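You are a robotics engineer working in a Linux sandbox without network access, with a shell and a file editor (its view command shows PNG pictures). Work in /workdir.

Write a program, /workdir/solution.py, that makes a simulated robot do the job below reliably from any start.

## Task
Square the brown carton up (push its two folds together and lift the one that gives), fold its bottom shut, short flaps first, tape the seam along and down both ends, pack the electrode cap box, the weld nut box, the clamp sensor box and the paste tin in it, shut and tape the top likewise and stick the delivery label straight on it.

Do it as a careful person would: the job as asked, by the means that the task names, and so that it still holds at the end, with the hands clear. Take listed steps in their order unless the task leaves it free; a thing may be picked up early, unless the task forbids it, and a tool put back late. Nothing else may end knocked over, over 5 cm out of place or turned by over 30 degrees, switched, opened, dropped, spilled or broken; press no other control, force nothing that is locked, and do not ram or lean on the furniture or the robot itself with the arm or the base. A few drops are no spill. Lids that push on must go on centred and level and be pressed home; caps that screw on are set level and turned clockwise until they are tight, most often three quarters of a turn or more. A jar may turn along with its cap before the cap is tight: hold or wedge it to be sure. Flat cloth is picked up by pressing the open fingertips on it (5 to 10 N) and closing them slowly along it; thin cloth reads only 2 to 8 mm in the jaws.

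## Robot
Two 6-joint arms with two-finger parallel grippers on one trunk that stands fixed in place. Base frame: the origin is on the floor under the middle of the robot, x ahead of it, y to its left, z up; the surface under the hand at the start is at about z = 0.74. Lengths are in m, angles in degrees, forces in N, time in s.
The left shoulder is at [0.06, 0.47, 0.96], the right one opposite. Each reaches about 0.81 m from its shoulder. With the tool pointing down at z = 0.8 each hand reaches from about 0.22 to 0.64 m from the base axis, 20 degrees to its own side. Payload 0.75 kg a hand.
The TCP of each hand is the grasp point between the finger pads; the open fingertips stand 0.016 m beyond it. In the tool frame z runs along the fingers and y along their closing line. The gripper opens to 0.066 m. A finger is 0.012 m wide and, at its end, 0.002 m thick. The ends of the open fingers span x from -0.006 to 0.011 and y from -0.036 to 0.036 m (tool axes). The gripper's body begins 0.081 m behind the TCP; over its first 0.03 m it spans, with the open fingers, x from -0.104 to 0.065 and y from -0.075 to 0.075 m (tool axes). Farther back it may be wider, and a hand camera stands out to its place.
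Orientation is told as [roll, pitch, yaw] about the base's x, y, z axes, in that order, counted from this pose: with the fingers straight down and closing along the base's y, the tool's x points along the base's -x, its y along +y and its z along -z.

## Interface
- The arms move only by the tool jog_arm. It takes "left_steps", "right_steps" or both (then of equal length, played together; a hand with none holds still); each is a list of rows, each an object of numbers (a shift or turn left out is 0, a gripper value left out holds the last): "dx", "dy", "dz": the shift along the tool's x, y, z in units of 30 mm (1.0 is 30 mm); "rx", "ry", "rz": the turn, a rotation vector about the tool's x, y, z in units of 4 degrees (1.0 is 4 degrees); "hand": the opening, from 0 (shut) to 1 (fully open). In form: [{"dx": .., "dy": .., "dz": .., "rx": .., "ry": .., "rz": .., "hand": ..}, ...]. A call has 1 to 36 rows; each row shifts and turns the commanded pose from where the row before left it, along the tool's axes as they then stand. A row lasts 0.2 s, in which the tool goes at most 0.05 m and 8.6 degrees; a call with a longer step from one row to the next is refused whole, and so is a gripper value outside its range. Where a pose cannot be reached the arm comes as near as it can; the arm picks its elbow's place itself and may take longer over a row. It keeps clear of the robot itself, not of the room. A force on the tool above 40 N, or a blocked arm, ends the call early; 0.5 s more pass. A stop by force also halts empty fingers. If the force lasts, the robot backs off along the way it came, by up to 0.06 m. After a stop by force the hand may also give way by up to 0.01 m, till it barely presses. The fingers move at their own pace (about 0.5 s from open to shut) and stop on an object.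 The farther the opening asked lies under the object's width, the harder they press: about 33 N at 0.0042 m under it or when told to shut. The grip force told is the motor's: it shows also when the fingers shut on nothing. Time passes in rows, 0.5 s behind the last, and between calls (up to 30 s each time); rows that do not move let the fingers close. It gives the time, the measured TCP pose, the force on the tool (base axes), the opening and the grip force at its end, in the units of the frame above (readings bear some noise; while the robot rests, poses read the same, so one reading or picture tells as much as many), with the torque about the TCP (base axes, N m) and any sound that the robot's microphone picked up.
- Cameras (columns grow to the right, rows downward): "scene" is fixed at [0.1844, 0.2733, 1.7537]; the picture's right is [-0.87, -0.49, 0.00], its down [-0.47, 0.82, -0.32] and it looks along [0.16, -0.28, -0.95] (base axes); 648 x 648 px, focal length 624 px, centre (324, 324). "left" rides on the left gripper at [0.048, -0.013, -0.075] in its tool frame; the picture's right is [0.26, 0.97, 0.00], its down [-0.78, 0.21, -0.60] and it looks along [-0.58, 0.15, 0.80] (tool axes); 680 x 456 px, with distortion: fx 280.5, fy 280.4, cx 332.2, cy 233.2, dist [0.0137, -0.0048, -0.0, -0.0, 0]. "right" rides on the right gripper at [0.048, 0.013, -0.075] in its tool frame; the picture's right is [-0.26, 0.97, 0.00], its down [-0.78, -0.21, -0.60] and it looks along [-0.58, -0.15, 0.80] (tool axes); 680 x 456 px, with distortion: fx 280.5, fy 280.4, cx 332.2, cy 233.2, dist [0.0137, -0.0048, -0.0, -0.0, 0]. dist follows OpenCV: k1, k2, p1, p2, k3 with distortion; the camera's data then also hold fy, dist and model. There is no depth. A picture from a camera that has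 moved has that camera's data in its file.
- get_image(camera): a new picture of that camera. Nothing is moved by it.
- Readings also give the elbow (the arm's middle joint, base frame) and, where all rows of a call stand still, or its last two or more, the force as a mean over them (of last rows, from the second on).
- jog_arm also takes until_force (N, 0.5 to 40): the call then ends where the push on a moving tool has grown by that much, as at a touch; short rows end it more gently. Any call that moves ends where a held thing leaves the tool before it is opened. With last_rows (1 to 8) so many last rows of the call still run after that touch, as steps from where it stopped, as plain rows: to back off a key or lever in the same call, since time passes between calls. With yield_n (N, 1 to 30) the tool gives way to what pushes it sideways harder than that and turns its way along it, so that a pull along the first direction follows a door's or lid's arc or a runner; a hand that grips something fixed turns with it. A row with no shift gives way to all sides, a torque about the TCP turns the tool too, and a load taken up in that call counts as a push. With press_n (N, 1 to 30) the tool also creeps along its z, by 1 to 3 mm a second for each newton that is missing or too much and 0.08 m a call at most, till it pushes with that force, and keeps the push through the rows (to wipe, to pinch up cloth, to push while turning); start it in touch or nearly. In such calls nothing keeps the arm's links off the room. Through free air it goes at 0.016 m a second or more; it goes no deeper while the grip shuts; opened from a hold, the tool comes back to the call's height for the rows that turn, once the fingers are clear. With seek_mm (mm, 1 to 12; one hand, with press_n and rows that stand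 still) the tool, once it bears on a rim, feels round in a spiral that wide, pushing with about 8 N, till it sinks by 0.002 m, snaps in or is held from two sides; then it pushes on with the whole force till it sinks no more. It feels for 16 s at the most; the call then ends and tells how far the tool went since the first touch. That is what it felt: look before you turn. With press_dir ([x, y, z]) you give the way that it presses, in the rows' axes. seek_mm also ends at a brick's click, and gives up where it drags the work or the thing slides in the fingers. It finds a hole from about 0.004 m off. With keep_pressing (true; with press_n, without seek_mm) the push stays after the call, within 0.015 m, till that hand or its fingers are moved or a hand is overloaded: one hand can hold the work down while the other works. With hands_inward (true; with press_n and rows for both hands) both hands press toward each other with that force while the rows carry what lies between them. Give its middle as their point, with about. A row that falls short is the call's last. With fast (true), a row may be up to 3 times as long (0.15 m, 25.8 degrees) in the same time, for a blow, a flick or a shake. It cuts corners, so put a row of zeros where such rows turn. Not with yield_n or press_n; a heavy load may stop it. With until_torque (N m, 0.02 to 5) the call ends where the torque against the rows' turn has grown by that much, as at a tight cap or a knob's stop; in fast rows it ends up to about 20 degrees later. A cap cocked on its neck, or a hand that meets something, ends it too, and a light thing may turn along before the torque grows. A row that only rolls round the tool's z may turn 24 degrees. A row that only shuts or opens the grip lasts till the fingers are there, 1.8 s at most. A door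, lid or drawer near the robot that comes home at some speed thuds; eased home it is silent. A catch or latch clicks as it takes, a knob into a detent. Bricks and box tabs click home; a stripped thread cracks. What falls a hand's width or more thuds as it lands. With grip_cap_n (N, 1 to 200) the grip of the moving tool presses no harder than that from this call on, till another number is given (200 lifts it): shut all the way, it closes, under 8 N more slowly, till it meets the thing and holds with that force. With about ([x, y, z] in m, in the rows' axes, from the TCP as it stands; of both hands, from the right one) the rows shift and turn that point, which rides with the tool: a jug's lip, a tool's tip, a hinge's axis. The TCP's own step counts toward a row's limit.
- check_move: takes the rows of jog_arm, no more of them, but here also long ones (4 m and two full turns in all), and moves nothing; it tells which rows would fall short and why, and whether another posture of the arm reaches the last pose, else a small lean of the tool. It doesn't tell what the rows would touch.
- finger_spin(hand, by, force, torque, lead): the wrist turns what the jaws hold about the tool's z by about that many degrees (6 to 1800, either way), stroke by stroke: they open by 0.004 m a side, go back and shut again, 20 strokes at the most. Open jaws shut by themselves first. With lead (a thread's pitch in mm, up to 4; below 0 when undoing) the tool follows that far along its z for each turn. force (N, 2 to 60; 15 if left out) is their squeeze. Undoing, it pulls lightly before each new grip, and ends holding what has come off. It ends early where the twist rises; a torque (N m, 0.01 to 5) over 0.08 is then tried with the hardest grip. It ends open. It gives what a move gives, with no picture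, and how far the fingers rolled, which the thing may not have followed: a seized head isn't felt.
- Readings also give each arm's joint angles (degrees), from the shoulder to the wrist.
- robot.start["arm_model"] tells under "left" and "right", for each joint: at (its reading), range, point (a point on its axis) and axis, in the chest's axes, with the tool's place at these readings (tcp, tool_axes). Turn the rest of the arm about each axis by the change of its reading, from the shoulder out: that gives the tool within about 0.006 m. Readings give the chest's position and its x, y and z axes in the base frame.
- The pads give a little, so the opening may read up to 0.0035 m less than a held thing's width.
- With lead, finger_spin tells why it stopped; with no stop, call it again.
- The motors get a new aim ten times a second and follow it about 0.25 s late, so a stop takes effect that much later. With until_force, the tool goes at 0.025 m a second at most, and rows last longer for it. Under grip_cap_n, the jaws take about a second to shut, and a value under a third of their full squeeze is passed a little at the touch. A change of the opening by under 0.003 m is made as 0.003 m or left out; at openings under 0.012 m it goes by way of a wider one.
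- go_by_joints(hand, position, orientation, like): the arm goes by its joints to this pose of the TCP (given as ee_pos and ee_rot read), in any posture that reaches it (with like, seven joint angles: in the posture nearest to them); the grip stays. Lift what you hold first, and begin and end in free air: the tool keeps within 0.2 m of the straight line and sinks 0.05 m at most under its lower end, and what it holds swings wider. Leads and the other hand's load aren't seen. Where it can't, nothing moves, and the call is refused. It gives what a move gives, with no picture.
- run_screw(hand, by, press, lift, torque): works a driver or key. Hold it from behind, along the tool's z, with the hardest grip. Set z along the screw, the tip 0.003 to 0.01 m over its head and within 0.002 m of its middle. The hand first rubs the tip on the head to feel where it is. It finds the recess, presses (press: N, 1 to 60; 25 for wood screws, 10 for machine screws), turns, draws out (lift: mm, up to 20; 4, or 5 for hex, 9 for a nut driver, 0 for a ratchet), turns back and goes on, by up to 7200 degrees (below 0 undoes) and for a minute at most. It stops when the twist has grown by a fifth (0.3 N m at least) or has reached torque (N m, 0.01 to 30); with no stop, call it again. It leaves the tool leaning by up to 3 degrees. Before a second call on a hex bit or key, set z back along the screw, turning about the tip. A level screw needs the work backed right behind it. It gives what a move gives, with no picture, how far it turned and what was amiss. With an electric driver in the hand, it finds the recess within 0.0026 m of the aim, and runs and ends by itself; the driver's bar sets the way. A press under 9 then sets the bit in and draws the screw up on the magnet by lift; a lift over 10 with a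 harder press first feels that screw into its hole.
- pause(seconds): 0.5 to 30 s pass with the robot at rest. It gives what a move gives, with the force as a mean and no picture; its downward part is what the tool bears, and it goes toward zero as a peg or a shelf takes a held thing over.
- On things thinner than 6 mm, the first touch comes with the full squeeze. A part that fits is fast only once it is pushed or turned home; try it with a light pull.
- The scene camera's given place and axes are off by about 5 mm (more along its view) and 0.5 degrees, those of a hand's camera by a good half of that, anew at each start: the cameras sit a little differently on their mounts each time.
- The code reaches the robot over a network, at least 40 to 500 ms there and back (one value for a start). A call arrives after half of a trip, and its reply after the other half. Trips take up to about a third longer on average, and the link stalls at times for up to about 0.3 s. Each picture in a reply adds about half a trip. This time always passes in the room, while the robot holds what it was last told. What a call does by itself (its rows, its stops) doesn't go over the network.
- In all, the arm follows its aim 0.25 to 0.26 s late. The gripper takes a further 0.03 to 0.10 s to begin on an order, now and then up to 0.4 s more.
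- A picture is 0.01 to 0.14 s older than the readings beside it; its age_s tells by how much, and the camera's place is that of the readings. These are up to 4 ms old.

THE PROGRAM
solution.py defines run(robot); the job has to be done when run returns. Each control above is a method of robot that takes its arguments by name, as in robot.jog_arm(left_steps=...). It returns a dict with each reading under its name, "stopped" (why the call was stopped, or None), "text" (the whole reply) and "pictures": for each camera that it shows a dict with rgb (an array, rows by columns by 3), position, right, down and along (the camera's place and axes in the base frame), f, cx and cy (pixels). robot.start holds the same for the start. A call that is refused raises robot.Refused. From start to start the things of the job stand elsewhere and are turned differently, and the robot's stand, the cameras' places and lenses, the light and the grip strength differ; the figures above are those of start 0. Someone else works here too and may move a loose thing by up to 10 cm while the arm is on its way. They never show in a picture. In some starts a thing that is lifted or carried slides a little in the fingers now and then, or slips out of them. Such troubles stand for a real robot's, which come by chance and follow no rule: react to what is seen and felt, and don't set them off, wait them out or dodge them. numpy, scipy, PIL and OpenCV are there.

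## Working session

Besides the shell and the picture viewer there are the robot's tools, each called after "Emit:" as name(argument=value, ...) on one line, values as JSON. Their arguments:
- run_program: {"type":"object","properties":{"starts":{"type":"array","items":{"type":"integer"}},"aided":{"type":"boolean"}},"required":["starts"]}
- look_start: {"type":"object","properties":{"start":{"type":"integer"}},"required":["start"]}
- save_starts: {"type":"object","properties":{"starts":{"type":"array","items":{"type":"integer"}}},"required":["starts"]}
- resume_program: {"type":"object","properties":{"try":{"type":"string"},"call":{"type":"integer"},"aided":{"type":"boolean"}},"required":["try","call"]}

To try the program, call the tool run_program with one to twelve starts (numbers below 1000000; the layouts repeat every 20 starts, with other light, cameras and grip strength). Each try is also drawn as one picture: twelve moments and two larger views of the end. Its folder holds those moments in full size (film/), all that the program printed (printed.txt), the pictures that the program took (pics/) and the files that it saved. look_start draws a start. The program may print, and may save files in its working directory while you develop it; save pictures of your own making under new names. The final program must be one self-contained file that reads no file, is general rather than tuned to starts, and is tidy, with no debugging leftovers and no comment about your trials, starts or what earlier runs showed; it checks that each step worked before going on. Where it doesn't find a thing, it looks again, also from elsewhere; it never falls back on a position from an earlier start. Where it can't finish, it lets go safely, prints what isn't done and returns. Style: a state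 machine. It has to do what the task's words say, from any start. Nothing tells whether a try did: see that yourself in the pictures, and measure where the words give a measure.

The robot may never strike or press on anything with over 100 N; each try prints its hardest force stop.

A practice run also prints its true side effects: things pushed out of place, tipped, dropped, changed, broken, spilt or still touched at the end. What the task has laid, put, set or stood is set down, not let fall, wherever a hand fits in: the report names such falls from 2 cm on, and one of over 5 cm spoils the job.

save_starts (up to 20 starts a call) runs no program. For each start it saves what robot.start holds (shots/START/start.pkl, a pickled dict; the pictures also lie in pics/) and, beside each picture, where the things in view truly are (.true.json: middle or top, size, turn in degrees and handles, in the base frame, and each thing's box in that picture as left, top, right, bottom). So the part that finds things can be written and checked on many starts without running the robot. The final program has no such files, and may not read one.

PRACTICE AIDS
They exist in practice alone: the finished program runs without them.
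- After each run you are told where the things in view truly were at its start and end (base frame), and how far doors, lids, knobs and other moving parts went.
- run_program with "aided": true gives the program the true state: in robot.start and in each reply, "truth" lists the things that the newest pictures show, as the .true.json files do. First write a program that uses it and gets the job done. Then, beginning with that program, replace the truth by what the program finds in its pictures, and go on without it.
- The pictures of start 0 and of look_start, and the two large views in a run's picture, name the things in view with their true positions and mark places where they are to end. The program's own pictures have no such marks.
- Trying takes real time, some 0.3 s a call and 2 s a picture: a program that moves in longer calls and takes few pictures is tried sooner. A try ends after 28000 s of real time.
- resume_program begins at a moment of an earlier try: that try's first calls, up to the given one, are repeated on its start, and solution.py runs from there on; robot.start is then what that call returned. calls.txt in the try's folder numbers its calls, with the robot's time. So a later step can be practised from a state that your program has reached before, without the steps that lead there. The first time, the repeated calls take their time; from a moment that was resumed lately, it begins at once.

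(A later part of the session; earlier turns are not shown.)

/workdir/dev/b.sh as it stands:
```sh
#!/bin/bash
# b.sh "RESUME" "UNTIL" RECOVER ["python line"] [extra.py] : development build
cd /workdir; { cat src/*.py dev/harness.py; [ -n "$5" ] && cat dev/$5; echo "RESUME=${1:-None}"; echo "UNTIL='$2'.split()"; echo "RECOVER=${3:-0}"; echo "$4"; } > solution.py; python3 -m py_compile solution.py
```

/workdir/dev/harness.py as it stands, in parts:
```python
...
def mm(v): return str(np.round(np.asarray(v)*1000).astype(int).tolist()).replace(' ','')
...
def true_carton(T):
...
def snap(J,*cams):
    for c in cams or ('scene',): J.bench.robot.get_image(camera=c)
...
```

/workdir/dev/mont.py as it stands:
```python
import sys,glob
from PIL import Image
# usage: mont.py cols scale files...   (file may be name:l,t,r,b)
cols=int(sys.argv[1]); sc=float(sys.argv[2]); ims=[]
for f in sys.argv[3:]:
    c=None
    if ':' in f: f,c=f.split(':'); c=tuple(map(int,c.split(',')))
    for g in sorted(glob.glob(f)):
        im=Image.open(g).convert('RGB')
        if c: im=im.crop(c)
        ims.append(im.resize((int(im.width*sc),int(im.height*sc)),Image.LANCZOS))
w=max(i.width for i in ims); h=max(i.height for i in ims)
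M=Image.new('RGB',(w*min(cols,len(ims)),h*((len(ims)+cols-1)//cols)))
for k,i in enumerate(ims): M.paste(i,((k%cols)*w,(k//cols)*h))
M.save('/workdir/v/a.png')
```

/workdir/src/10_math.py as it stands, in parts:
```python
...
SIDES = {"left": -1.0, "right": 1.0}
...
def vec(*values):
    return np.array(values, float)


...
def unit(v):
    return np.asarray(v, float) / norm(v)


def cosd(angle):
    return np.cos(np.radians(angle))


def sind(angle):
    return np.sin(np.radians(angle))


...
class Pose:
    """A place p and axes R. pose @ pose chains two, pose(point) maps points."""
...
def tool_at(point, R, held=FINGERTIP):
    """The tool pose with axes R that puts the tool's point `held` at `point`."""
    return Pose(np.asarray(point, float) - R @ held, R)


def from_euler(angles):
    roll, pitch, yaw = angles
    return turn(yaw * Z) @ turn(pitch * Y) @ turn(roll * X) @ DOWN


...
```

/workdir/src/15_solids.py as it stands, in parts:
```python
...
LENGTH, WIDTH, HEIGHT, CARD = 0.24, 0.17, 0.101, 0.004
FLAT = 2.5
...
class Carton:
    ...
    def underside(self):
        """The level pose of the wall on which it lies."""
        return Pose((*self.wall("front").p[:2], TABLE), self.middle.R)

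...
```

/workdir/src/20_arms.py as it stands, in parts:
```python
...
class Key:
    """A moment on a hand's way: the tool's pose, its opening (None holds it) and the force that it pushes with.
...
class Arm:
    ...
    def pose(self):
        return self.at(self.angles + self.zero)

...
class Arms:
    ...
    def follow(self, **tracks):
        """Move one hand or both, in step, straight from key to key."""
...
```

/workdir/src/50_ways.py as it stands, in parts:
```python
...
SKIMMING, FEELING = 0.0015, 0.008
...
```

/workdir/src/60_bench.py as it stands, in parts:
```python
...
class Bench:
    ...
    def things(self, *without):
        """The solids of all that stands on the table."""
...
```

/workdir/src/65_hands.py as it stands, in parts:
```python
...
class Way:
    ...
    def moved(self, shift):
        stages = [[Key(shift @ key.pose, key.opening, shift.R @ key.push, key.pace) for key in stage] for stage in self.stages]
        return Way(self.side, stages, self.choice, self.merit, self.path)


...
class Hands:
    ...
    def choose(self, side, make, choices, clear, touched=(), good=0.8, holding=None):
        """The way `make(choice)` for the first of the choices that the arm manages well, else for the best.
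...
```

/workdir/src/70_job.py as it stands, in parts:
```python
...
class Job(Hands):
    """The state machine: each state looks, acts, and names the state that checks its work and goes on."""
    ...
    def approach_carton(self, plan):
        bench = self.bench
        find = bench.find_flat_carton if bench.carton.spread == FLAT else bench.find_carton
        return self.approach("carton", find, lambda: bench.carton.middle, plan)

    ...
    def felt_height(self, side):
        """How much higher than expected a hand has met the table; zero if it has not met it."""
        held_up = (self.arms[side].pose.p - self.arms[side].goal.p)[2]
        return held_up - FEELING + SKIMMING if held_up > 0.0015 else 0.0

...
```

```bash
cd /workdir; tail -32 runs/091_start7/log.txt | cut -c1-220; echo; cat runs/091_start12/log.txt | cut -c1-200
```

```text
#157 t458 cpu29 pic49 == check_tape
   #162 t464 carton ok (368,-164,17.3) sp89 [96,88,88,89] | (372,-163,17.5) z876 sp87.7 b[90,90,90,90] t[0,0,2,0]
{'seam': [[0.52, 0.36, 0.09], [0.49, 0.48, 0.08], [0.48, 0.51, 0.13], [0.47, 0.54, 0.22], [0.43, 0.57, 0.32], [0.4, 0.58, 0.34], [0.36, 0.58, 0.4], [0.35, 0.61, 0.34]], 'left end': [[0, 0.46, 0], [0, 0.41, 0]], 'right en
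#167 t469 cpu30 pic55 == turn_over
   #167 enter l 0.8 0 r 0.6 -180
   #172 t478 carton ok (369,-165,17.3) sp88 [91,89,91,87] | (372,-163,17.5) z876 sp87.7 b[90,90,90,90] t[0,0,2,0]
#175 t500 cpu30 pic58 == pack
   #180 t509 carton ok (378,-160,13.8) sp92 [5,11,2,2] | (380,-160,14.0) z792 sp87.7 b[90,90,90,90]
   #180 enter l 0.8 P[0,0,9][0,0,0]
   #183 t515 item ok weld  (391,162,2.4) | [396,162,759] -178.0
   #186 enter l 0.9 P[240,45,759][180,0,180]
   #191 enter r 0.9 P[0,0,9][0,0,0]
   #194 t546 item ok weld  (241,48,-0.2) | [245,47,759] 180.0
   STOP #197 t554 stopped in row 6 (right hand): the held thing left the tool; the commanded pose is now the measured one F [1,2,3] [4,12,0]
   NOTE #197 t554 stopped in row 6 (right hand): the held thing left the tool; the commanded pose is now the measured one
   FAILED #197 stopped in row 6 (right hand): the held thing left the tool; the commanded pose is now the measured one ['pack', 'take', 'shift', 'follow', 'play', 'move']
pack: stopped in row 6 (right hand): the held thing left the tool; the commanded pose is now the measured one
#197 t554 cpu32 pic65 == recover
#198 t556 cpu32 pic65 == pack
   FAILED #200 the right arm finds no free way ['pack', 'look_at_carton', 'look_round', 'watch', 'travel', 'find_route']
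pack: the right arm finds no free way
#200 t564 cpu32 pic65 == recover
#201 t566 cpu32 pic65 == pack
   FAILED #202 the right arm finds no free way ['pack', 'look_at_carton', 'look_round', 'watch', 'travel', 'find_route']
pack: the right arm finds no free way
#202 t568 cpu33 pic65 == recover
#203 t570 cpu33 pic65 == pack
   FAILED #204 the right arm finds no free way ['pack', 'look_at_carton', 'look_round', 'watch', 'travel', 'find_route']
pack: the right arm finds no free way
#204 t572 cpu33 pic65 == give_up
not done: pack the electrode cap box, pack the weld nut box, pack the clamp sensor box, pack the paste tin, shut and tape the top, stick the label on
end #205 t574 cpu33

#0 t0 cpu0 pic0 == survey
   #34 t85 flat_carton ok (395,-304,-1.6) sp2 [0,0,0,0] | (400,-303,-1.7) z747 sp2.0
   #34 t85 gun ok (399,-655,-7.3) [[0.4, -0.652, 0.769]]
   #34 t85 label ok (516,19,-9.6) | [519,19,815] -100.0
   #34 t85 item ok elect (405,-33,51.6) | [409,-33,754] -128.0
   #34 t85 item ok weld  (492,185,-4.5) | [495,184,759] -4.0
   #34 t85 item ok clamp (271,73,-4.4) | [275,72,757] -5.0
   #34 t85 item ok paste (321,146,0.0) | [325,145,758] -176.0
#34 t85 cpu15 pic15 == clear
   #34 enter l 0.8 P[0,0,10][15,0,180]
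   #37 t109 item ok elect (405,-33,51.5) | [409,-33,754] -128.0
   #40 enter l 1.0 P[240,200,754][180,0,30]
#45 t131 cpu17 pic17 == clear
#45 t131 cpu17 pic17 == square
   #45 enter l 0.8 (P[380,-240,740][180,0,178],-15,-0.03) r 1.0 (P[380,-240,740][180,0,178],0,-0.01)
   #50 t138 flat_carton ok (395,-304,-1.8) sp2 [0,0,0,0] | (400,-303,-1.7) z747 sp2.0
   FAILED #54 the fold does not give ['square']
square: the fold does not give
#54 t153 cpu18 pic20 == recover
#57 t158 cpu18 pic20 == clear
#57 t158 cpu18 pic20 == square
   #57 enter l 0.8 (P[380,-240,740][180,0,178],-15,-0.03) r 1.0 (P[380,-240,740][180,0,178],0,-0.01)
   #62 t160 flat_carton ok (394,-287,-3.1) sp2 [0,0,0,0] | (398,-287,-2.6) z747 sp2.0
   #62 enter l 0.6 (P[380,-232,740][180,0,177],-15,-0.03) r 1.0 (P[380,-232,740][180,0,177],0,-0.01)
   #67 t163 flat_carton ok (394,-287,-3.1) sp2 [0,0,0,0] | (398,-287,-2.6) z747 sp2.0
   STOP #75 t180 stopped in row 18 (right hand): the arm was blocked (hand on something outside); the commanded pose is now the measured one F [-5,6,0] [6,1,2]
   FAILED #75 stopped in row 18 (right hand): the arm was blocked (hand on something outside); the commanded pose is now the measured one ['square', 'follow', 'follow', 'play', 'move']
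square: stopped in row 18 (right hand): the arm was blocked (hand on something outside); the commanded pose is now the measured one
#75 t180 cpu19 pic26 == recover
#77 t183 cpu19 pic26 == clear
#77 t183 cpu20 pic26 == square
   #77 enter l 0.3 (P[380,-240,740][180,0,177],-30,-0.03) r 1.0 (P[380,-240,740][180,0,177],0,-0.01)
   #84 t189 carton ok (395,-276,-3.6) sp3 [0,0,0,0] | (398,-276,-4.1) z747 sp2.0
   #84 enter l 0.6 (P[380,-221,740][180,0,176],-15,-0.03) r 1.0 (P[380,-221,740][180,0,176],0,-0.01)
   #89 t193 carton ok (395,-276,-4.0) sp2 [0,0,0,0] | (398,-276,-4.1) z747 sp2.0
   STOP #97 t211 stopped in row 17 (right hand): the arm was blocked (hand on something outside); the commanded pose is now the measured one F [-4,5,1] [2,0,4]
   FAILED #97 stopped in row 17 (right hand): the arm was blocked (hand on something outside); the commanded pose is now the measured one ['square', 'follow', 'follow', 'play', 'move']
square: stopped in row 17 (right hand): the arm was blocked (hand on something outside); the commanded pose is now the measured one
#97 t211 cpu21 pic32 == recover
#99 t214 cpu21 pic32 == clear
#99 t214 cpu22 pic32 == square
   #99 enter l 0.3 (P[380,-240,740][180,0,176],-30,-0.01) r 1.0 (P[380,-240,740][180,0,176],0,-0.01)
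   #106 t220 carton ok (394,-273,-4.8) sp3 [0,0,0,0] | (398,-272,-4.8) z747 sp2.0
   #106 enter l 0.6 (P[380,-218,740][180,0,175],-30,-0.01) r 1.0 (P[380,-218,740][180,0,175],0,-0.01)
   #111 t225 carton ok (394,-272,-5.2) sp2 [0,0,0,0] | (398,-272,-4.8) z747 sp2.0
#125 t280 cpu24 pic38 == stand
   #130 t289 carton NO (380,-218,-4.8) sp90 [0,0,0,0] | (401,-244,-6.9) z747 sp2.0
   #135 t296 carton NO (380,-218,-4.8) sp90 [0,0,0,0] | (401,-244,-6.9) z747 sp2.0
   #140 t305 carton NO (380,-218,-4.8) sp90 [0,0,0,0] | (401,-244,-6.9) z747 sp2.0
   FAILED #140 the carton is not to be seen ['stand', 'look_at_carton', 'look_round']
stand: the carton is not to be seen
#140 t305 cpu26 pic47 == recover
#141 t307 cpu26 pic47 == stand
   #146 t313 carton NO (380,-218,-4.8) sp90 [0,0,0,0] | (401,-244,-6.9) z747 sp2.0
   #151 t323 carton NO (380,-218,-4.8) sp90 [0,0,0,0] | (401,-244,-6.9) z747 sp2.0
   #156 t332 carton NO (380,-218,-4.8) sp90 [0,0,0,0] | (401,-244,-6.9) z747 sp2.0
   FAILED #156 the carton is not to be seen ['stand', 'look_at_carton', 'look_round']
stand: the carton is not to be seen
#156 t332 cpu28 pic56 == recover
#157 t335 cpu28 pic56 == stand
   #162 t339 carton NO (380,-218,-4.8) sp90 [0,0,0,0] | (401,-244,-6.9) z747 sp2.0
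   #167 t349 carton NO (380,-218,-4.8) sp90 [0,0,0,0] | (401,-244,-6.9) z747 sp2.0
   #172 t359 carton NO (380,-218,-4.8) sp90 [0,0,0,0] | (401,-244,-6.9) z747 sp2.0
   FAILED #172 the carton is not to be seen ['stand', 'look_at_carton', 'look_round']
stand: the carton is not to be seen
#172 t359 cpu31 pic65 == recover
#173 t361 cpu31 pic65 == stand
   #178 t366 carton NO (380,-218,-4.8) sp90 [0,0,0,0] | (401,-244,-6.9) z747 sp2.0
   #183 t375 carton NO (380,-218,-4.8) sp90 [0,0,0,0] | (401,-244,-6.9) z747 sp2.0
   #188 t385 carton NO (380,-218,-4.8) sp90 [0,0,0,0] | (401,-244,-6.9) z747 sp2.0
   FAILED #188 the carton is not to be seen ['stand', 'look_at_carton', 'look_round']
stand: the carton is not to be seen
#188 t385 cpu33 pic74 == give_up
not done: square the carton up, shut and tape the bottom, pack the electrode cap box, pack the weld nut box, pack the clamp sensor box, pack the paste tin, shut and tape the top, stick the label on
end #189 t388 cpu33
```

```bash
cd /workdir; ls -la --time-style=full-iso runs/091_start7 runs/091_start12 | grep -E "state_(0|34|45|157|175|188|204)\.|log|film.png|:$"; ls -la --time-style=full-iso runs/091_start7/pics | sed -n '4,8p;$p';  ls -la --time-style=full-iso runs/091_start12/pics | sed -n '4,8p;$p'; head -40 runs/091_start7/log.txt | cut -c1-200; ls runs/091_start12/pics | grep png | head -40 | tr '\n' ' '
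```

```text
runs/091_start12:
-rw-r--r--   1 agent agent 1088543 1970-01-01 00:00:00.000000000 +0000 film.png
-rw-r--r--   1 agent agent    5268 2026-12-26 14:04:20.917764566 +0000 log.txt
-rw-r--r--   1 agent agent    3438 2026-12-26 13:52:53.610070664 +0000 state_0.pkl
-rw-r--r--   1 agent agent    6778 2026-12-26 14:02:45.060578692 +0000 state_157.pkl
-rw-r--r--   1 agent agent    6783 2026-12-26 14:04:18.748918263 +0000 state_188.pkl
-rw-r--r--   1 agent agent    6211 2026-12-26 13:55:28.834522729 +0000 state_34.pkl
-rw-r--r--   1 agent agent    6262 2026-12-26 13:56:38.012050508 +0000 state_45.pkl
runs/091_start7:
-rw-r--r--   1 agent agent 1066696 1970-01-01 00:00:00.000000000 +0000 film.png
-rw-r--r--   1 agent agent    5290 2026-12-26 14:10:28.113780054 +0000 log.txt
-rw-r--r--   1 agent agent    3438 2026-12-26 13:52:53.588827369 +0000 state_0.pkl
-rw-r--r--   1 agent agent    8787 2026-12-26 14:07:03.738747693 +0000 state_157.pkl
-rw-r--r--   1 agent agent    9287 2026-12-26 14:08:39.365775467 +0000 state_175.pkl
-rw-r--r--   1 agent agent    8763 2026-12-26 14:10:26.167214471 +0000 state_204.pkl
-rw-r--r--   1 agent agent    6211 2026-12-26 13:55:31.489742236 +0000 state_34.pkl
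-rw-r--r-- 1 agent agent    272 1970-01-01 00:00:00.000000000 +0000 000_left.json
-rw-r--r-- 1 agent agent 446991 1970-01-01 00:00:00.000000000 +0000 000_left.png
-rw-r--r-- 1 agent agent    273 1970-01-01 00:00:00.000000000 +0000 000_right.json
-rw-r--r-- 1 agent agent 448660 1970-01-01 00:00:00.000000000 +0000 000_right.png
-rw-r--r-- 1 agent agent    199 1970-01-01 00:00:00.000000000 +0000 000_scene.json
-rw-r--r-- 1 agent agent 433490 1970-01-01 00:00:00.000000000 +0000 228_right.png
-rw-r--r-- 1 agent agent    270 1970-01-01 00:00:00.000000000 +0000 000_left.json
-rw-r--r-- 1 agent agent 352727 1970-01-01 00:00:00.000000000 +0000 000_left.png
-rw-r--r-- 1 agent agent    275 1970-01-01 00:00:00.000000000 +0000 000_right.json
-rw-r--r-- 1 agent agent 348683 1970-01-01 00:00:00.000000000 +0000 000_right.png
-rw-r--r-- 1 agent agent    198 1970-01-01 00:00:00.000000000 +0000 000_scene.json
-rw-r--r-- 1 agent agent 363461 1970-01-01 00:00:00.000000000 +0000 215_right.png
#0 t0 cpu0 pic0 == survey
   #34 t95 flat_carton ok (328,-252,-0.1) sp2 [0,0,0,0] | (335,-250,0.0) z747 sp2.0
   #34 t95 gun ok (282,-598,10.2) [[0.285, -0.599, 0.769]]
   #34 t95 label ok (495,74,-0.1) | [500,75,815] -90.0
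   #34 t95 item ok elect (248,25,-2.1) | [250,25,754] -2.0
   #34 t95 item ok weld  (392,161,2.7) | [396,162,759] -178.0
   #34 t95 item ok clamp (398,23,55.2) | [402,24,757] 55.0
   #34 t95 item ok paste (273,214,0.0) | [276,214,758] 58.0
#34 t95 cpu16 pic15 == clear
   #34 enter l 1.0 P[0,0,10][0,0,0]
   #37 t122 item ok elect (245,25,-2.0) | [250,25,754] -2.0
   #40 enter l 0.9 P[400,240,754][180,0,180]
#44 t142 cpu20 pic17 == clear
   #44 enter l 0.7 P[0,0,7][0,0,0]
   #47 t146 item ok clamp (398,24,55.1) | [402,24,757] 55.0
   #50 enter l 1.0 P[280,320,757][180,0,180]
#54 t166 cpu21 pic19 == clear
#54 t166 cpu21 pic19 == square
   #54 enter l 1.0 (P[340,-197,740][180,0,180],0,-0.03) r 1.0 (P[340,-197,740][180,0,180],0,-0.01)
   #59 t173 flat_carton ok (328,-252,-0.3) sp2 [0,0,0,0] | (335,-250,0.0) z747 sp2.0
#73 t234 cpu21 pic22 == stand
   #78 t241 carton ok (346,-189,-0.6) sp89 [0,0,0,0] | (352,-188,-0.5) z828 sp89.6
   #78 enter l 0.9 70 r 1.0 90
   #85 t255 carton ok (346,-188,-0.7) sp89 [0,0,0,0] | (352,-188,-0.5) z828 sp89.6
#87 t272 cpu23 pic28 == fold_short
   #94 t282 carton ok (367,-161,16.6) sp90 [0,12,3,3] | (370,-162,16.9) z876 sp89.2
   #94 enter l 0.4 62 r 1.0 62
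   #99 t292 carton ok (367,-164,16.0) sp90 [1,7,2,2] | (370,-162,16.9) z876 sp89.2
   STOP #102 t309 stopped in row 15 (left hand): the held thing left the tool; the commanded pose is now the measured one F [0,0,1] [0,1,1]
   NOTE #102 t309 stopped in row 15 (left hand): the held thing left the tool; the commanded pose is now the measured one
   #107 t314 carton ok (366,-164,17.8) sp89 [77,88,2,92] | (370,-163,18.4) z878 sp87.7 b[75,88,0,94]
#107 t314 cpu25 pic36 == fold_long
   #107 enter r 1.0 20
   #110 t319 carton ok (365,-164,18.0) sp89 [76,86,1,93] | (370,-163,18.4) z877 sp87.7 b[75,88,0,94]
   #114 enter l 1.0 42
   #118 t338 carton ok (368,-163,18.0) sp88 [50,89,82,89] | (370,-161,18.1) z876 sp87.7 b[43,89,74,89] t[0,0,2,0]
   #124 t348 carton ok (369,-165,17.4) sp90 [95,89,90,89] | (373,-163,17.7) z877 sp87.7 b[90,90,90,90] t[-1,0,2,0]
#124 t348 cpu27 pic42 == fetch_gun
   #127 t357 gun ok (282,-598,10.2) [[0.285, -0.599, 0.769]]
   #127 enter r 1.0 (P[50,0,5][0,0,180],0)
000_left.png 000_right.png 000_scene.png 006_right.png 009_right.png 011_right.png 014_right.png 017_right.png 019_right.png 022_right.png 027_left.png 030_left.png 032_left.png 035_left.png 038_left.png 040_left.png 043_left.png 046_scene.png 049_scene.png 050_left.png 065_scene.png 066_left.png 067_right.png 079_scene.png 080_left.png 081_right.png 084_scene.png 085_left.png 086_right.png 103_scene.png 104_left.png 105_right.png 108_scene.png 109_left.png 110_right.png 127_scene.png 128_left.png 129_right.png 132_scene.png 133_left.png 
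```

```bash
cd /workdir; python3 dev/mont.py 3 0.9 runs/091_start12/pics/06[567]*.png runs/091_start12/pics/08[456]*.png; ls runs/091_start12/film; sed -n 45,100p runs/091_start12/calls.txt | tr '\n' ';'
```

```text
00_0s.png
01_31s.png
02_71s.png
03_109s.png
04_131s.png
05_157s.png
06_194s.png
07_225s.png
08_289s.png
09_313s.png
10_366s.png
11_388s.png
45 131.4 s jog_arm;46 135.1 s jog_arm;47 138.5 s jog_arm;48 138.6 s get_image;49 138.6 s get_image;50 138.7 s get_image;51 142.1 s jog_arm;52 145.6 s jog_arm;53 148.6 s jog_arm;54 153.4 s jog_arm;55 154.9 s pause;56 156.5 s jog_arm;57 158.1 s jog_arm;58 159.4 s jog_arm;59 160.4 s jog_arm;60 160.4 s get_image;61 160.5 s get_image;62 160.6 s get_image;63 162.2 s jog_arm;64 163.1 s jog_arm;65 163.2 s get_image;66 163.2 s get_image;67 163.3 s get_image;68 166.7 s jog_arm;69 170.2 s jog_arm;70 171.0 s jog_arm;71 171.7 s jog_arm;72 172.5 s jog_arm;73 173.2 s jog_arm;74 176.5 s jog_arm;75 180.6 s jog_arm;76 182.2 s pause;77 183.8 s jog_arm;78 186.2 s jog_arm;79 187.0 s go_by_joints;80 188.3 s jog_arm;81 189.1 s go_by_joints;82 189.1 s get_image;83 189.2 s get_image;84 189.3 s get_image;85 192.0 s jog_arm;86 193.9 s jog_arm;87 194.0 s get_image;88 194.1 s get_image;89 194.1 s get_image;90 197.5 s jog_arm;91 201.1 s jog_arm;92 201.9 s jog_arm;93 202.6 s jog_arm;94 203.4 s jog_arm;95 204.1 s jog_arm;96 207.3 s jog_arm;97 211.3 s jog_arm;98 212.8 s pause;99 214.4 s jog_arm;100 217.0 s jog_arm;
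```

View /workdir/v/a.png

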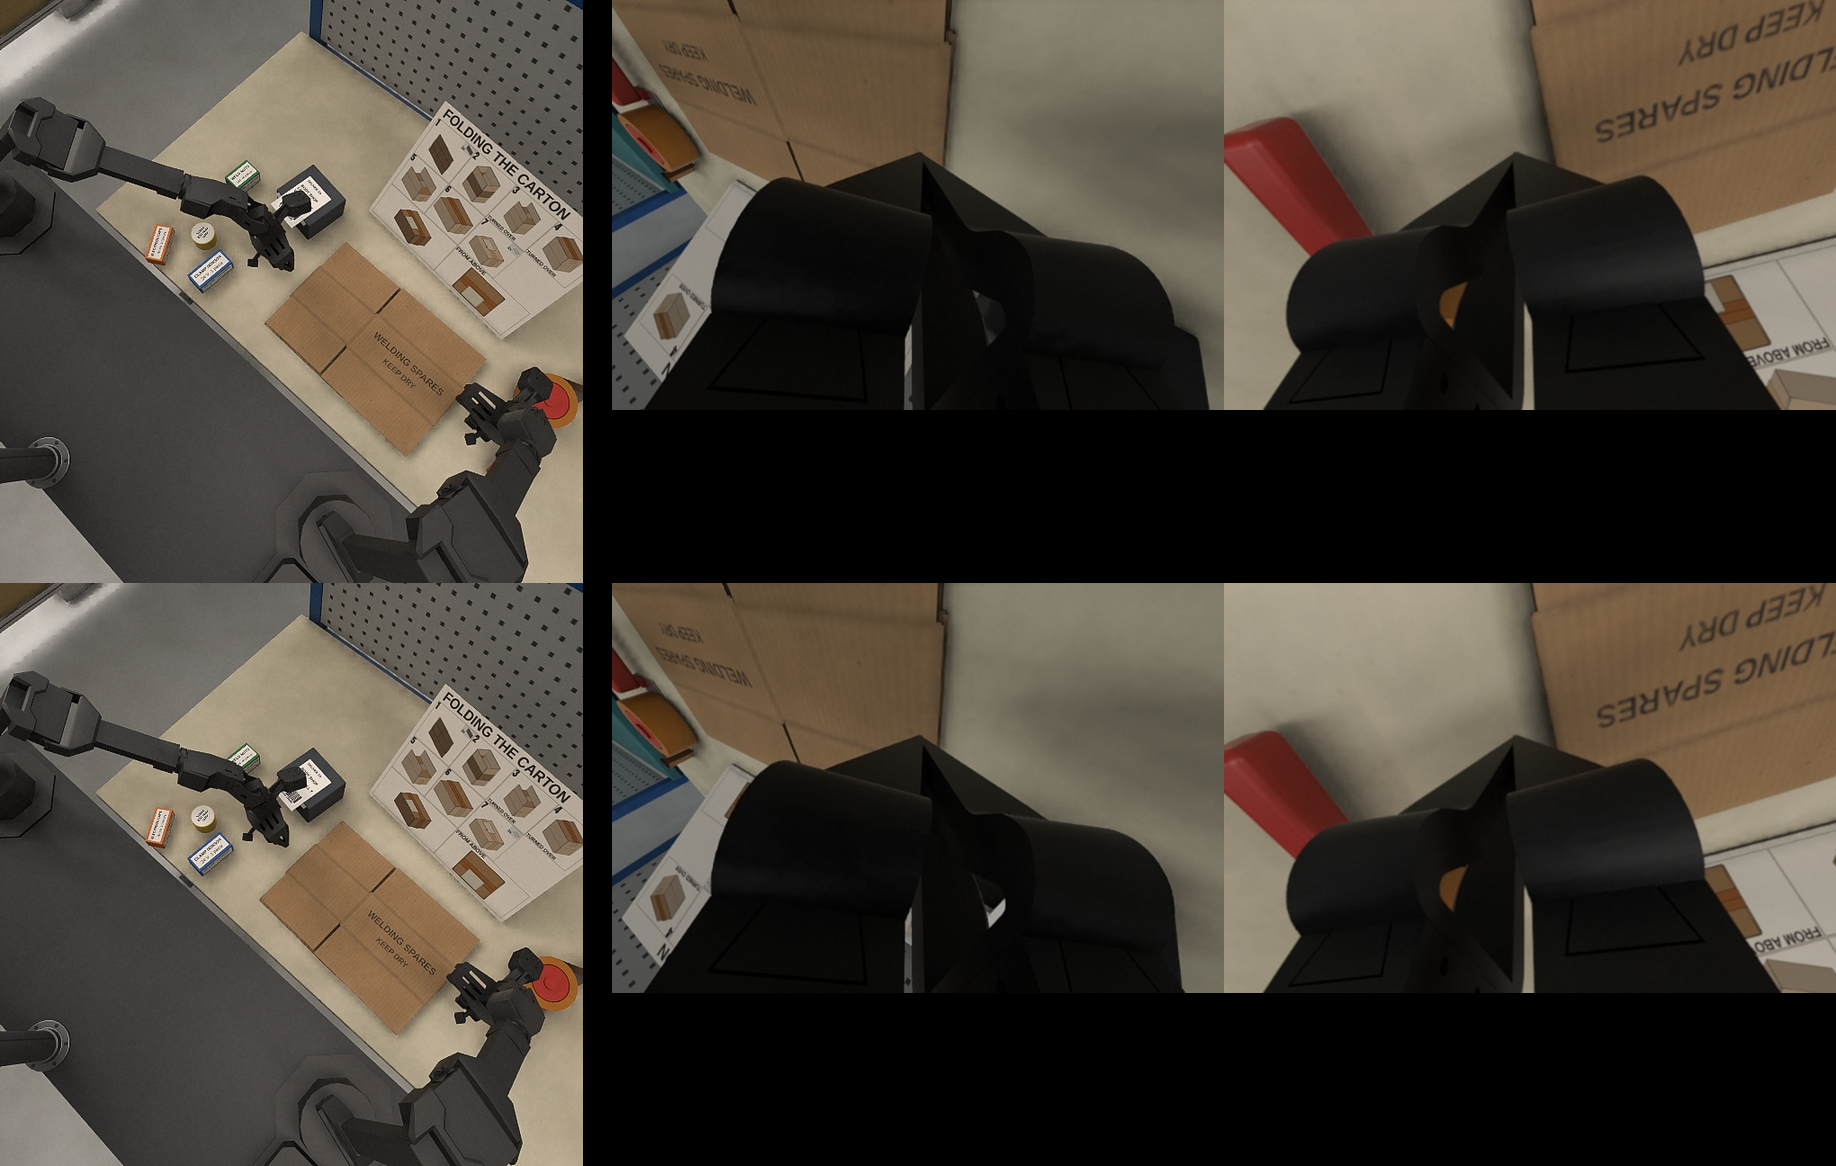

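```bash
cd /workdir; dev/b.sh "('091_start12',45)" "stand" 0 "TRACE={'square':(1,('scene',))}"
```

```text
(no output)
```

Emit:
resume_program(try="091_start12", call=45, aided=true)

```text
start 12: the program ran to its end; ended at 170 s after 51 calls; force stops 0; side effects: none; picture: runs/092_start12/film.png
truly, at the start (base frame, m): brown carton middle [0.402, -0.218, 0.742], turned -92.0 degrees; electrode cap box middle [0.409, -0.033, 0.754], turned -128.0 degrees; brown carton inside top [0.357, -0.217, 0.828], turned -92.0 degrees; weld nut box middle [0.495, 0.184, 0.759], turned -4.0 degrees; clamp sensor box middle [0.275, 0.072, 0.757], turned -5.0 degrees; paste tin middle [0.325, 0.145, 0.758], turned -176.0 degrees; delivery label middle [0.519, 0.019, 0.815], turned -100.0 degrees; brown carton back top flap middle [0.491, -0.391, 0.752], turned to 0.0 degrees (shut 90.0, open 0.0); brown carton back wall middle [0.397, -0.388, 0.752], turned to 178.0 degrees (shut 90.0, open 0.0); brown carton back bottom flap middle [0.304, -0.386, 0.752], turned to 0.0 degrees (shut 90.0, open 0.0); brown carton front top flap middle [0.496, -0.221, 0.742], turned to 0.0 degrees (shut 90.0, open 0.0); brown carton left top flap middle [0.493, -0.186, 0.749], turned to 0.0 degrees (shut 90.0, open 0.0); label feeder middle [0.545, 0.014, 0.777], turned -100.0 degrees; brown carton left wall middle [0.403, -0.183, 0.749], turned to 2.0 degrees (shut 90.0, open 0.0); leaflet middle [0.711, -0.312, 0.873], turned -97.0 degrees; brown carton front bottom flap middle [0.308, -0.216, 0.742], turned to 0.0 degrees (shut 90.0, open 0.0)
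truly, at the end (base frame, m): brown carton middle [0.4, -0.215, 0.742], turned -92.0 degrees; electrode cap box middle [0.242, 0.207, 0.754], turned 31.0 degrees; brown carton inside top [0.355, -0.213, 0.829], turned -92.0 degrees; weld nut box middle [0.495, 0.184, 0.759], turned -4.0 degrees; clamp sensor box middle [0.275, 0.072, 0.757], turned -5.0 degrees; paste tin middle [0.325, 0.145, 0.758], turned -176.0 degrees; delivery label middle [0.519, 0.019, 0.815], turned -100.0 degrees; brown carton left wall middle [0.401, -0.179, 0.749], turned to 2.0 degrees (shut 90.0, open 0.0); brown carton left bottom flap middle [0.311, -0.176, 0.749], turned to 0.2 degrees (shut 90.0, open 0.0); brown carton left top flap middle [0.491, -0.183, 0.749], turned to 0.2 degrees (shut 90.0, open 0.0); brown carton front bottom flap middle [0.306, -0.211, 0.742], turned to -0.1 degrees (shut 90.0, open 0.0); brown carton front top flap middle [0.493, -0.218, 0.742], turned to -0.1 degrees (shut 90.0, open 0.0); label feeder middle [0.545, 0.014, 0.777], turned -100.0 degrees; brown carton back wall middle [0.394, -0.384, 0.752], turned to 178.0 degrees (shut 90.0, open 0.0); brown carton back bottom flap middle [0.3, -0.381, 0.751], turned to 0.6 degrees (shut 90.0, open 0.0); brown carton back top flap middle [0.488, -0.388, 0.751], turned to 0.5 degrees (shut 90.0, open 0.0)
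truly, parts that move: brown carton back top flap turns from 90 (shut) to 0 (open) degrees: 0 at the start, 0 to 0.5 on the way, 0.5 at the end; brown carton back wall turns from 90 (shut) to 0 (open) degrees: 178 at the start, 177.8 to 178 on the way, 178 at the end; brown carton back bottom flap turns from 90 (shut) to 0 (open) degrees: 0 at the start, 0 to 0.6 on the way, 0.6 at the end; brown carton front top flap turns from 90 (shut) to 0 (open) degrees: 0 at the start, -0.1 to 0 on the way, -0.1 at the end; brown carton left top flap turns from 90 (shut) to 0 (open) degrees: 0 at the start, 0 to 0.2 on the way, 0.2 at the end; brown carton left wall turns from 90 (shut) to 0 (open) degrees: 2 at the start, 2 to 2.2 on the way, 2 at the end; brown carton front bottom flap turns from 90 (shut) to 0 (open) degrees: 0 at the start, -0.1 to 0 on the way, -0.1 at the end; brown carton left bottom flap turns from 90 (shut) to 0 (open) degrees: 0 at the start, 0 to 0.2 on the way, 0.2 at the end
```

```bash
cd /workdir; cat runs/092_start12/log.txt | cut -c1-200; grep -l "== square" runs/0[67]*/log.txt | tail -8; grep -h -A28 "== square" $(grep -l " k0 " runs/0[67]*/log.txt | xargs grep -l "== square" | tail -1) | cut -c1-170
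```

```text
#45 t0 cpu0 pic0 == square
   #45 enter l 0.8 (P[380,-240,740][180,0,178],-15,-0.03) r 1.0 (P[380,-240,740][180,0,178],0,-0.01)
   #50 t142 flat_carton ok (395,-304,-1.8) sp2 [0,0,0,0] | (400,-303,-1.7) z747 sp2.0
     #52 k0 l[381,-71,830] e[0,-2,2] F[-1,-1,2] w0.0 r[381,-535,826] e[0,1,-1] F[7,-2,0] w0.0 (400,-303,-1.7) z747 sp2.0
     #54 k1 l[381,-74,770] e[1,1,2] F[-8,10,4] w0.0 r[381,-530,769] e[1,0,1] F[3,0,5] w0.0 (400,-303,-1.7) z747 sp2.0
     #56 k2 l[381,-76,758] e[1,-1,9] F[-9,14,13] w0.0 r[382,-530,755] e[1,0,6] F[-5,-1,20] w0.0 (400,-303,-1.7) z747 sp2.0
     #58 k0 l[381,-75,768] e[0,0,0] F[9,-13,-9] w0.0 r[380,-530,764] e[-1,0,0] F[7,-2,-8] w0.0 (400,-303,-1.7) z747 sp2.0
     #60 k1 l[381,-78,762] e[1,0,2] F[-7,10,5] w0.0 r[381,-528,757] e[1,0,1] F[2,-2,6] w0.0 (400,-303,-1.7) z747 sp2.0
     #62 k2 l[381,-89,761] e[1,0,1] F[-9,13,4] w0.0 r[382,-516,757] e[1,0,0] F[8,-2,-5] w0.0 (400,-303,-1.7) z747 sp2.0
     #64 k3 l[380,-91,763] e[-1,-2,3] F[-11,28,6] w0.0 r[381,-513,756] e[0,3,0] F[8,-16,-6] w0.0 (399,-304,-1.4) z747 sp2.0
     #66 k4 l[379,-91,761] e[-1,-1,1] F[-8,29,7] w0.0 r[379,-513,761] e[-2,3,1] F[7,-20,-7] w0.0 (398,-304,-1.7) z749 sp2.0
     #68 k0 r[378,-512,761] e[-3,3,1] F[4,-21,-8] w0.0 (398,-303,-1.9) z749 sp2.0
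     #70 k0 r[378,-512,762] e[-3,4,1] F[8,-25,-6] w0.0 (398,-303,-1.9) z749 sp2.0
     #72 k0 r[377,-511,762] e[-4,4,1] F[7,-27,-5] w0.0 (398,-302,-2.4) z749 sp2.0
     #74 k0 r[377,-504,761] e[-4,11,1] F[6,-27,-6] w0.0 (398,-295,-2.1) z749 sp2.0
     #76 k0 l[395,-84,764] e[15,5,4] F[3,14,6] w0.0 r[377,-504,771] e[-4,11,-1] F[6,-20,-7] w0.0 (398,-294,-2.2) z754 sp2.2
     #78 k1 l[394,-85,764] e[14,5,4] F[1,18,6] w0.0 r[377,-503,783] e[-5,9,-1] F[6,-16,-7] w0.0 (398,-294,-2.2) z760 sp2.2
     #80 k2 l[392,-87,764] e[11,3,4] F[3,15,4] w0.0 r[377,-504,795] e[-4,5,-1] F[5,-14,-7] w0.0 (396,-296,-1.7) z765 sp2.2
     #82 k3 l[391,-88,765] e[11,1,5] F[4,10,4] w0.0 r[379,-502,812] e[-3,1,-1] F[-1,-12,-6] w0.0 (397,-296,-1.4) z773 sp2.2
     #84 k4 l[391,-88,765] e[10,1,5] F[6,4,5] w0.0 r[381,-498,834] e[-1,-6,0] F[-1,-12,-6] w0.0 (398,-294,-1.2) z785 sp2.2
     #86 k0 l[391,-88,765] e[11,2,5] F[0,10,5] w0.0 r[382,-493,851] e[0,-13,0] F[-1,-15,-4] w0.0 (398,-292,-0.7) z793 sp2.2
     #88 k1 l[391,-87,765] e[14,6,5] F[-5,19,8] w0.0 r[380,-487,871] e[1,-18,2] F[-2,-15,-3] w0.0 (398,-288,-1.2) z803 sp2.2
     #90 k2 l[392,-87,766] e[20,13,6] F[-12,28,12] w0.0 r[376,-479,891] e[1,-28,2] F[-2,-20,0] w0.0 (396,-284,-2.3) z813 sp2.2
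     #92 k3 l[392,-88,765] e[25,16,6] F[-1,16,14] w0.0 r[375,-472,908] e[4,-41,5] F[-3,-27,4] w0.0 (396,-280,-2.0) z822 sp2.2
   STOP #93 t169 stopped in row 4 (right hand): the arm was blocked (hand on something outside); the commanded pose is now the measured one F [-3,5,0] [2,0,5]
   FAILED #93 stopped in row 4 (right hand): the arm was blocked (hand on something outside); the commanded pose is now the measured one ['square', 'follow', 'follow', 'follow', 'play', 'move']
(397,-300,-1.9) z747 sp2.0
end #96 t169 cpu0
runs/064_start7/log.txt
runs/068_start7/log.txt
runs/069_start7/log.txt
runs/071_start7/log.txt
runs/072_start7/log.txt
runs/073_start7/log.txt
#54 t0 cpu0 pic0 == square
   #54 enter l 1.0 (P[340,-198,740][180,0,-180],0,-0.03) r 1.0 (P[340,-198,740][180,0,-180],0,-0.01)
   #59 t157 flat_carton ok (329,-252,-0.3) sp2 [0,0,0,0] | (335,-250,0.0) z747 sp2.0
     #61 k1 l[304,-22,756] e[1,0,2] F[-4,9,6] w0.0 r[321,-479,757] e[1,0,1] F[2,-1,4] w0.0 (335,-250,0.0) z747 sp2.0
     #63 k3 l[300,-39,757] e[-2,-3,2] F[-2,17,6] w0.0 r[320,-463,756] e[-1,2,0] F[2,-13,-1] w0.0 (334,-251,0.2) z747 sp2.0
     #65 k5 l[300,-40,757] e[-3,-3,2] F[-3,18,4] w0.0 r[318,-462,772] e[-2,1,-1] F[4,-15,-8] w0.0 (334,-252,0.5) z755 sp2.0
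     #67 k7 l[300,-40,757] e[-3,-3,2] F[0,10,3] w0.0 r[318,-457,795] e[-2,0,0] F[-3,-10,-8] w0.0 (334,-250,0.0) z766 sp13.7
     #69 k9 l[305,-36,755] e[3,0,1] F[0,6,2] w0.0 r[321,-448,833] e[0,-7,-1] F[-1,-9,-6] w0.0 (338,-243,-0.7) z784 sp13.7
     #71 k11 l[305,-42,756] e[0,0,1] F[-8,15,4] w0.0 r[322,-421,868] e[-1,-1,-1] F[-1,-4,-8] w0.0 (338,-233,0.0) z802 sp42.3
     #73 k13 l[313,-56,755] e[1,2,1] F[-5,13,4] w0.0 r[331,-389,903] e[1,-2,0] F[-1,-5,-2] w0.0 (346,-224,0.0) z819 sp63.3
     #75 k15 l[319,-61,752] e[4,3,0] F[6,-3,-5] w0.0 r[335,-344,920] e[1,-2,2] F[-8,-7,5] w0.0 (351,-206,-0.5) z828 sp81.5
     #77 k16 l[318,-62,752] e[3,2,0] F[4,-5,-6] w0.0 r[335,-322,920] e[1,0,1] F[-6,-6,1] w0.0 (351,-194,0.0) z829 sp89.9
   #80 t180 carton ok (344,-195,-0.6) sp90 [1,0,1,3] | (350,-194,0.0) z829 sp90.1
     #82 k1 r[337,-312,920] e[1,-8,2] F[-9,-10,12] w0.0 (353,-191,0.0) z829 sp92.5
     #84 k0 l[316,-32,755] e[1,2,-1] F[6,-10,-9] w0.0 (353,-190,0.0) z828 sp93.2
     #86 k0 l[296,47,855] e[1,1,-2] F[6,-9,-6] w0.0 (353,-189,0.0) z828 sp93.6
     #88 k1 r[337,-253,902] e[1,-4,-1] F[-7,-8,2] w0.0 (353,-158,0.0) z821 sp113.9
     #90 k3 r[340,-210,867] e[3,-10,-2] F[-8,-11,2] w0.0 (354,-134,-0.5) z805 sp133.1
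     #92 k5 r[338,-229,892] e[1,-1,1] F[8,10,-3] w0.0 (353,-145,-1.4) z816 sp121.2
     #94 k7 r[337,-293,917] e[1,-1,0] F[8,10,-1] w0.0 (352,-178,-1.2) z828 sp97.5
     #96 k9 r[336,-358,950] e[1,-1,1] F[9,8,-3] w0.0 (352,-209,-1.4) z826 sp76.3
#96 t205 cpu0 pic23 == stand
end #96 t205 cpu0
```

```bash
cd /workdir; cat > dev/x9.py <<'E'
def probe(J, lean, yaw, lh, ralong, rroll, ryaw, lalong=-0.02):
    arms,b=J.arms,J.bench; P=J.robot
    def way(side):
        U=b.carton.underside()
        def key(angle,force,gap=0.,h=0.,down=0,pace=0.008):
            upper=vec(ralong,-LENGTH/2-WIDTH*cosd(angle),CARD+WIDTH*sind(angle)); lower=vec(lalong,LENGTH/2,CARD)
            if side=='left':
                pt=vec(lalong,LENGTH/2+0.006+gap,lh+h); R=from_euler((-lean,0,yaw)); tip=vec(0.011 if yaw else 0.0025,0.002,0.016); force=min(force,14)
            else:
                pt=upper-(0,0.005+gap if rroll<20 else gap-0.002,(0.01 if rroll<20 else 0.007)-h); R=from_euler((rroll,0,ryaw)); tip=vec(0.0025 if not ryaw else 0.011,0,0.016); down=0
                pt=pt+(0,0.004,0)
            return Key(U@tool_at(pt,R,tip),0,U.R@(SIDES[side]*force*unit(lower-upper)-down*Z),pace)
        g=0 if side=='left' else 0.016
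        s=FLAT
        return [[key(s,0,g,0.07),key(s,0,g,0.01,pace=0.012),key(s,0,g,-FEELING,pace=0.003)],
                [key(s,0,g,0.008),key(s,0,g,0,3,pace=0.004),key(s,0,0,0,3,pace=0.004),key(s,8,down=3),key(7,8,down=3)]]+[[key(7,f,down=3)] for f in (12,16,20,25,30)]+[[key(s,6),key(s,0,0.01),key(s,0,0.015,0.07)]]
    l,r=J.approach_carton(lambda:[J.choose(s,lambda c:way(s),[0],b.things('carton')) for s in SIDES])
    J.follow(l,r); f=[J.felt_height(s) for s in SIDES]; z0=arms.left.pose.p[2]
    l,r=(w.moved(Pose(J.felt_height(w.side)*Z)) for w in (l,r))
    out=[]
    while len(l.stages)>1:
        J.follow(l,r); snap(J); sp=P.truth['brown carton left wall']['now']
        out.append('%d/%d:%s z%.1f'%(arms.left.force[1],-arms.right.force[1],sp,1000*(arms.left.pose.p[2]-z0)))
        if sp>4.5: break
    snap(J,'left','right')
    l.stages=l.stages[-1:]; r.stages=r.stages[-1:]; J.follow(l,r); snap(J)
    print('PROBE',(lean,yaw,lh,ralong,rroll,ryaw),'felt',mm(f),*out,'after',true_carton(P.truth))
def exp(J):
    for a in PROBES: probe(J,*a)
Job.exp=exp
E
dev/b.sh "('091_start12',45,'exp')" "" 0 "PROBES=[(42,20,0.003,-0.02,10,0),(30,30,-0.001,-0.02,10,0),(42,20,-0.001,-0.02,10,0),(42,20,0.003,-0.062,30,15),(42,20,-0.001,-0.062,30,15)]" x9.py
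```

```text
(no output)
```

Emit:
resume_program(try="091_start12", call=45, aided=true)

```text
start 12: the program ran to its end; ended at 172 s after 37 calls; force stops 0; side effects: spares is still touched; picture: runs/093_start12/film.png
truly, at the start (base frame, m): brown carton middle [0.402, -0.218, 0.742], turned -92.0 degrees; electrode cap box middle [0.409, -0.033, 0.754], turned -128.0 degrees; brown carton inside top [0.357, -0.217, 0.828], turned -92.0 degrees; weld nut box middle [0.495, 0.184, 0.759], turned -4.0 degrees; clamp sensor box middle [0.275, 0.072, 0.757], turned -5.0 degrees; paste tin middle [0.325, 0.145, 0.758], turned -176.0 degrees; delivery label middle [0.519, 0.019, 0.815], turned -100.0 degrees; brown carton back top flap middle [0.491, -0.391, 0.752], turned to 0.0 degrees (shut 90.0, open 0.0); brown carton back wall middle [0.397, -0.388, 0.752], turned to 178.0 degrees (shut 90.0, open 0.0); brown carton back bottom flap middle [0.304, -0.386, 0.752], turned to 0.0 degrees (shut 90.0, open 0.0); brown carton front top flap middle [0.496, -0.221, 0.742], turned to 0.0 degrees (shut 90.0, open 0.0); brown carton left top flap middle [0.493, -0.186, 0.749], turned to 0.0 degrees (shut 90.0, open 0.0); label feeder middle [0.545, 0.014, 0.777], turned -100.0 degrees; brown carton left wall middle [0.403, -0.183, 0.749], turned to 2.0 degrees (shut 90.0, open 0.0); leaflet middle [0.711, -0.312, 0.873], turned -97.0 degrees; brown carton front bottom flap middle [0.308, -0.216, 0.742], turned to 0.0 degrees (shut 90.0, open 0.0)
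truly, at the end (base frame, m): brown carton middle [0.404, -0.188, 0.788], turned -94.0 degrees; electrode cap box middle [0.242, 0.207, 0.754], turned 31.0 degrees; brown carton inside top [0.359, -0.201, 0.874], turned -94.0 degrees; weld nut box middle [0.495, 0.184, 0.759], turned -4.0 degrees; clamp sensor box middle [0.275, 0.072, 0.757], turned -5.0 degrees; paste tin middle [0.325, 0.145, 0.758], turned -176.0 degrees; delivery label middle [0.519, 0.019, 0.815], turned -100.0 degrees; brown carton left wall middle [0.406, -0.155, 0.802], turned to 2.0 degrees (shut 90.0, open 0.0); brown carton left bottom flap middle [0.317, -0.149, 0.802], turned to 0.0 degrees (shut 90.0, open 0.0); brown carton left top flap middle [0.496, -0.161, 0.802], turned to 0.0 degrees (shut 90.0, open 0.0); brown carton right wall middle [0.391, -0.39, 0.754], turned to 2.0 degrees (shut 90.0, open 0.0); brown carton front bottom flap middle [0.311, -0.182, 0.788], turned to 0.0 degrees (shut 90.0, open 0.0); brown carton right bottom flap middle [0.301, -0.384, 0.754], turned to -0.0 degrees (shut 90.0, open 0.0); brown carton front top flap middle [0.498, -0.195, 0.789], turned to 0.3 degrees (shut 90.0, open 0.0); label feeder middle [0.545, 0.014, 0.777], turned -100.0 degrees; brown carton back wall middle [0.393, -0.357, 0.767], turned to 178.0 degrees (shut 90.0, open 0.0)
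truly, parts that move: brown carton back top flap turns from 90 (shut) to 0 (open) degrees: 0 at the start, 0 to 0 on the way, 0 at the end; brown carton back wall turns from 90 (shut) to 0 (open) degrees: 178 at the start, 173.8 to 178 on the way, 178 at the end; brown carton back bottom flap turns from 90 (shut) to 0 (open) degrees: 0 at the start, 0 to 0 on the way, 0 at the end; brown carton front top flap turns from 90 (shut) to 0 (open) degrees: 0 at the start, 0 to 0.3 on the way, 0.3 at the end; brown carton left top flap turns from 90 (shut) to 0 (open) degrees: 0 at the start, 0 to 0 on the way, 0 at the end; brown carton left wall turns from 90 (shut) to 0 (open) degrees: 2 at the start, 2 to 6.2 on the way, 2 at the end; brown carton front bottom flap turns from 90 (shut) to 0 (open) degrees: 0 at the start, 0 to 0 on the way, 0 at the end; brown carton left bottom flap turns from 90 (shut) to 0 (open) degrees: 0 at the start, 0 to 0 on the way, 0 at the end
```

```bash
cd /workdir; cat runs/093_start12/log.txt | cut -c1-220; ls runs/093_start12/pics | grep png | tr '\n' ' '
```

```text
#45 t0 cpu0 pic0 == exp
   #45 enter l 0.0 0 r 1.0 0
   #50 t142 flat_carton ok (395,-303,-1.7) sp2 [0,0,0,0] | (400,-303,-1.7) z747 sp2.0
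PROBE (42, 20, 0.003, -0.02, 10, 0) felt [3,-1] 10/8:2.0 z-0.9 16/12:2.0 z-0.3 15/15:6.1 z0.1 after (400,-298,-2.2) z747 sp2.0
   #61 enter l 0.1 0 r 1.0 0
   #66 t158 flat_carton ok (396,-297,-2.5) sp2 [0,0,0,0] | (400,-298,-2.2) z747 sp2.0
PROBE (30, 30, -0.001, -0.02, 10, 0) felt [3,-1] 14/8:2.0 z1.2 16/12:2.0 z0.7 20/16:2.0 z0.7 21/20:6.2 z1.3 after (398,-273,-4.1) z777 sp2.0
   #79 enter l -0.1 0 r 1.0 0
   FAILED #79 the left hand cannot get at its work ['exp', 'probe', 'approach_carton', 'approach', 'enter', 'enter']
(398,-272,-4.1) z777 sp2.0
end #82 t171 cpu0
066_scene.png 067_left.png 068_right.png 071_scene.png 073_scene.png 075_scene.png 076_left.png 077_right.png 079_scene.png 082_scene.png 083_left.png 084_right.png 087_scene.png 089_scene.png 091_scene.png 093_scene.png 094_left.png 095_right.png 097_scene.png 098_scene.png 099_left.png 100_right.png 
```

```bash
cd /workdir; p=runs/093_start12/pics; python3 dev/mont.py 3 1.6 $p/076_left.png:200,40,560,260 $p/077_right.png:160,40,520,260 $p/094_left.png:200,40,560,260 $p/095_right.png:160,40,520,260  $p/099_left.png:200,40,560,260 $p/098_scene.png:230,230,590,450
```

```text
(no output)
```

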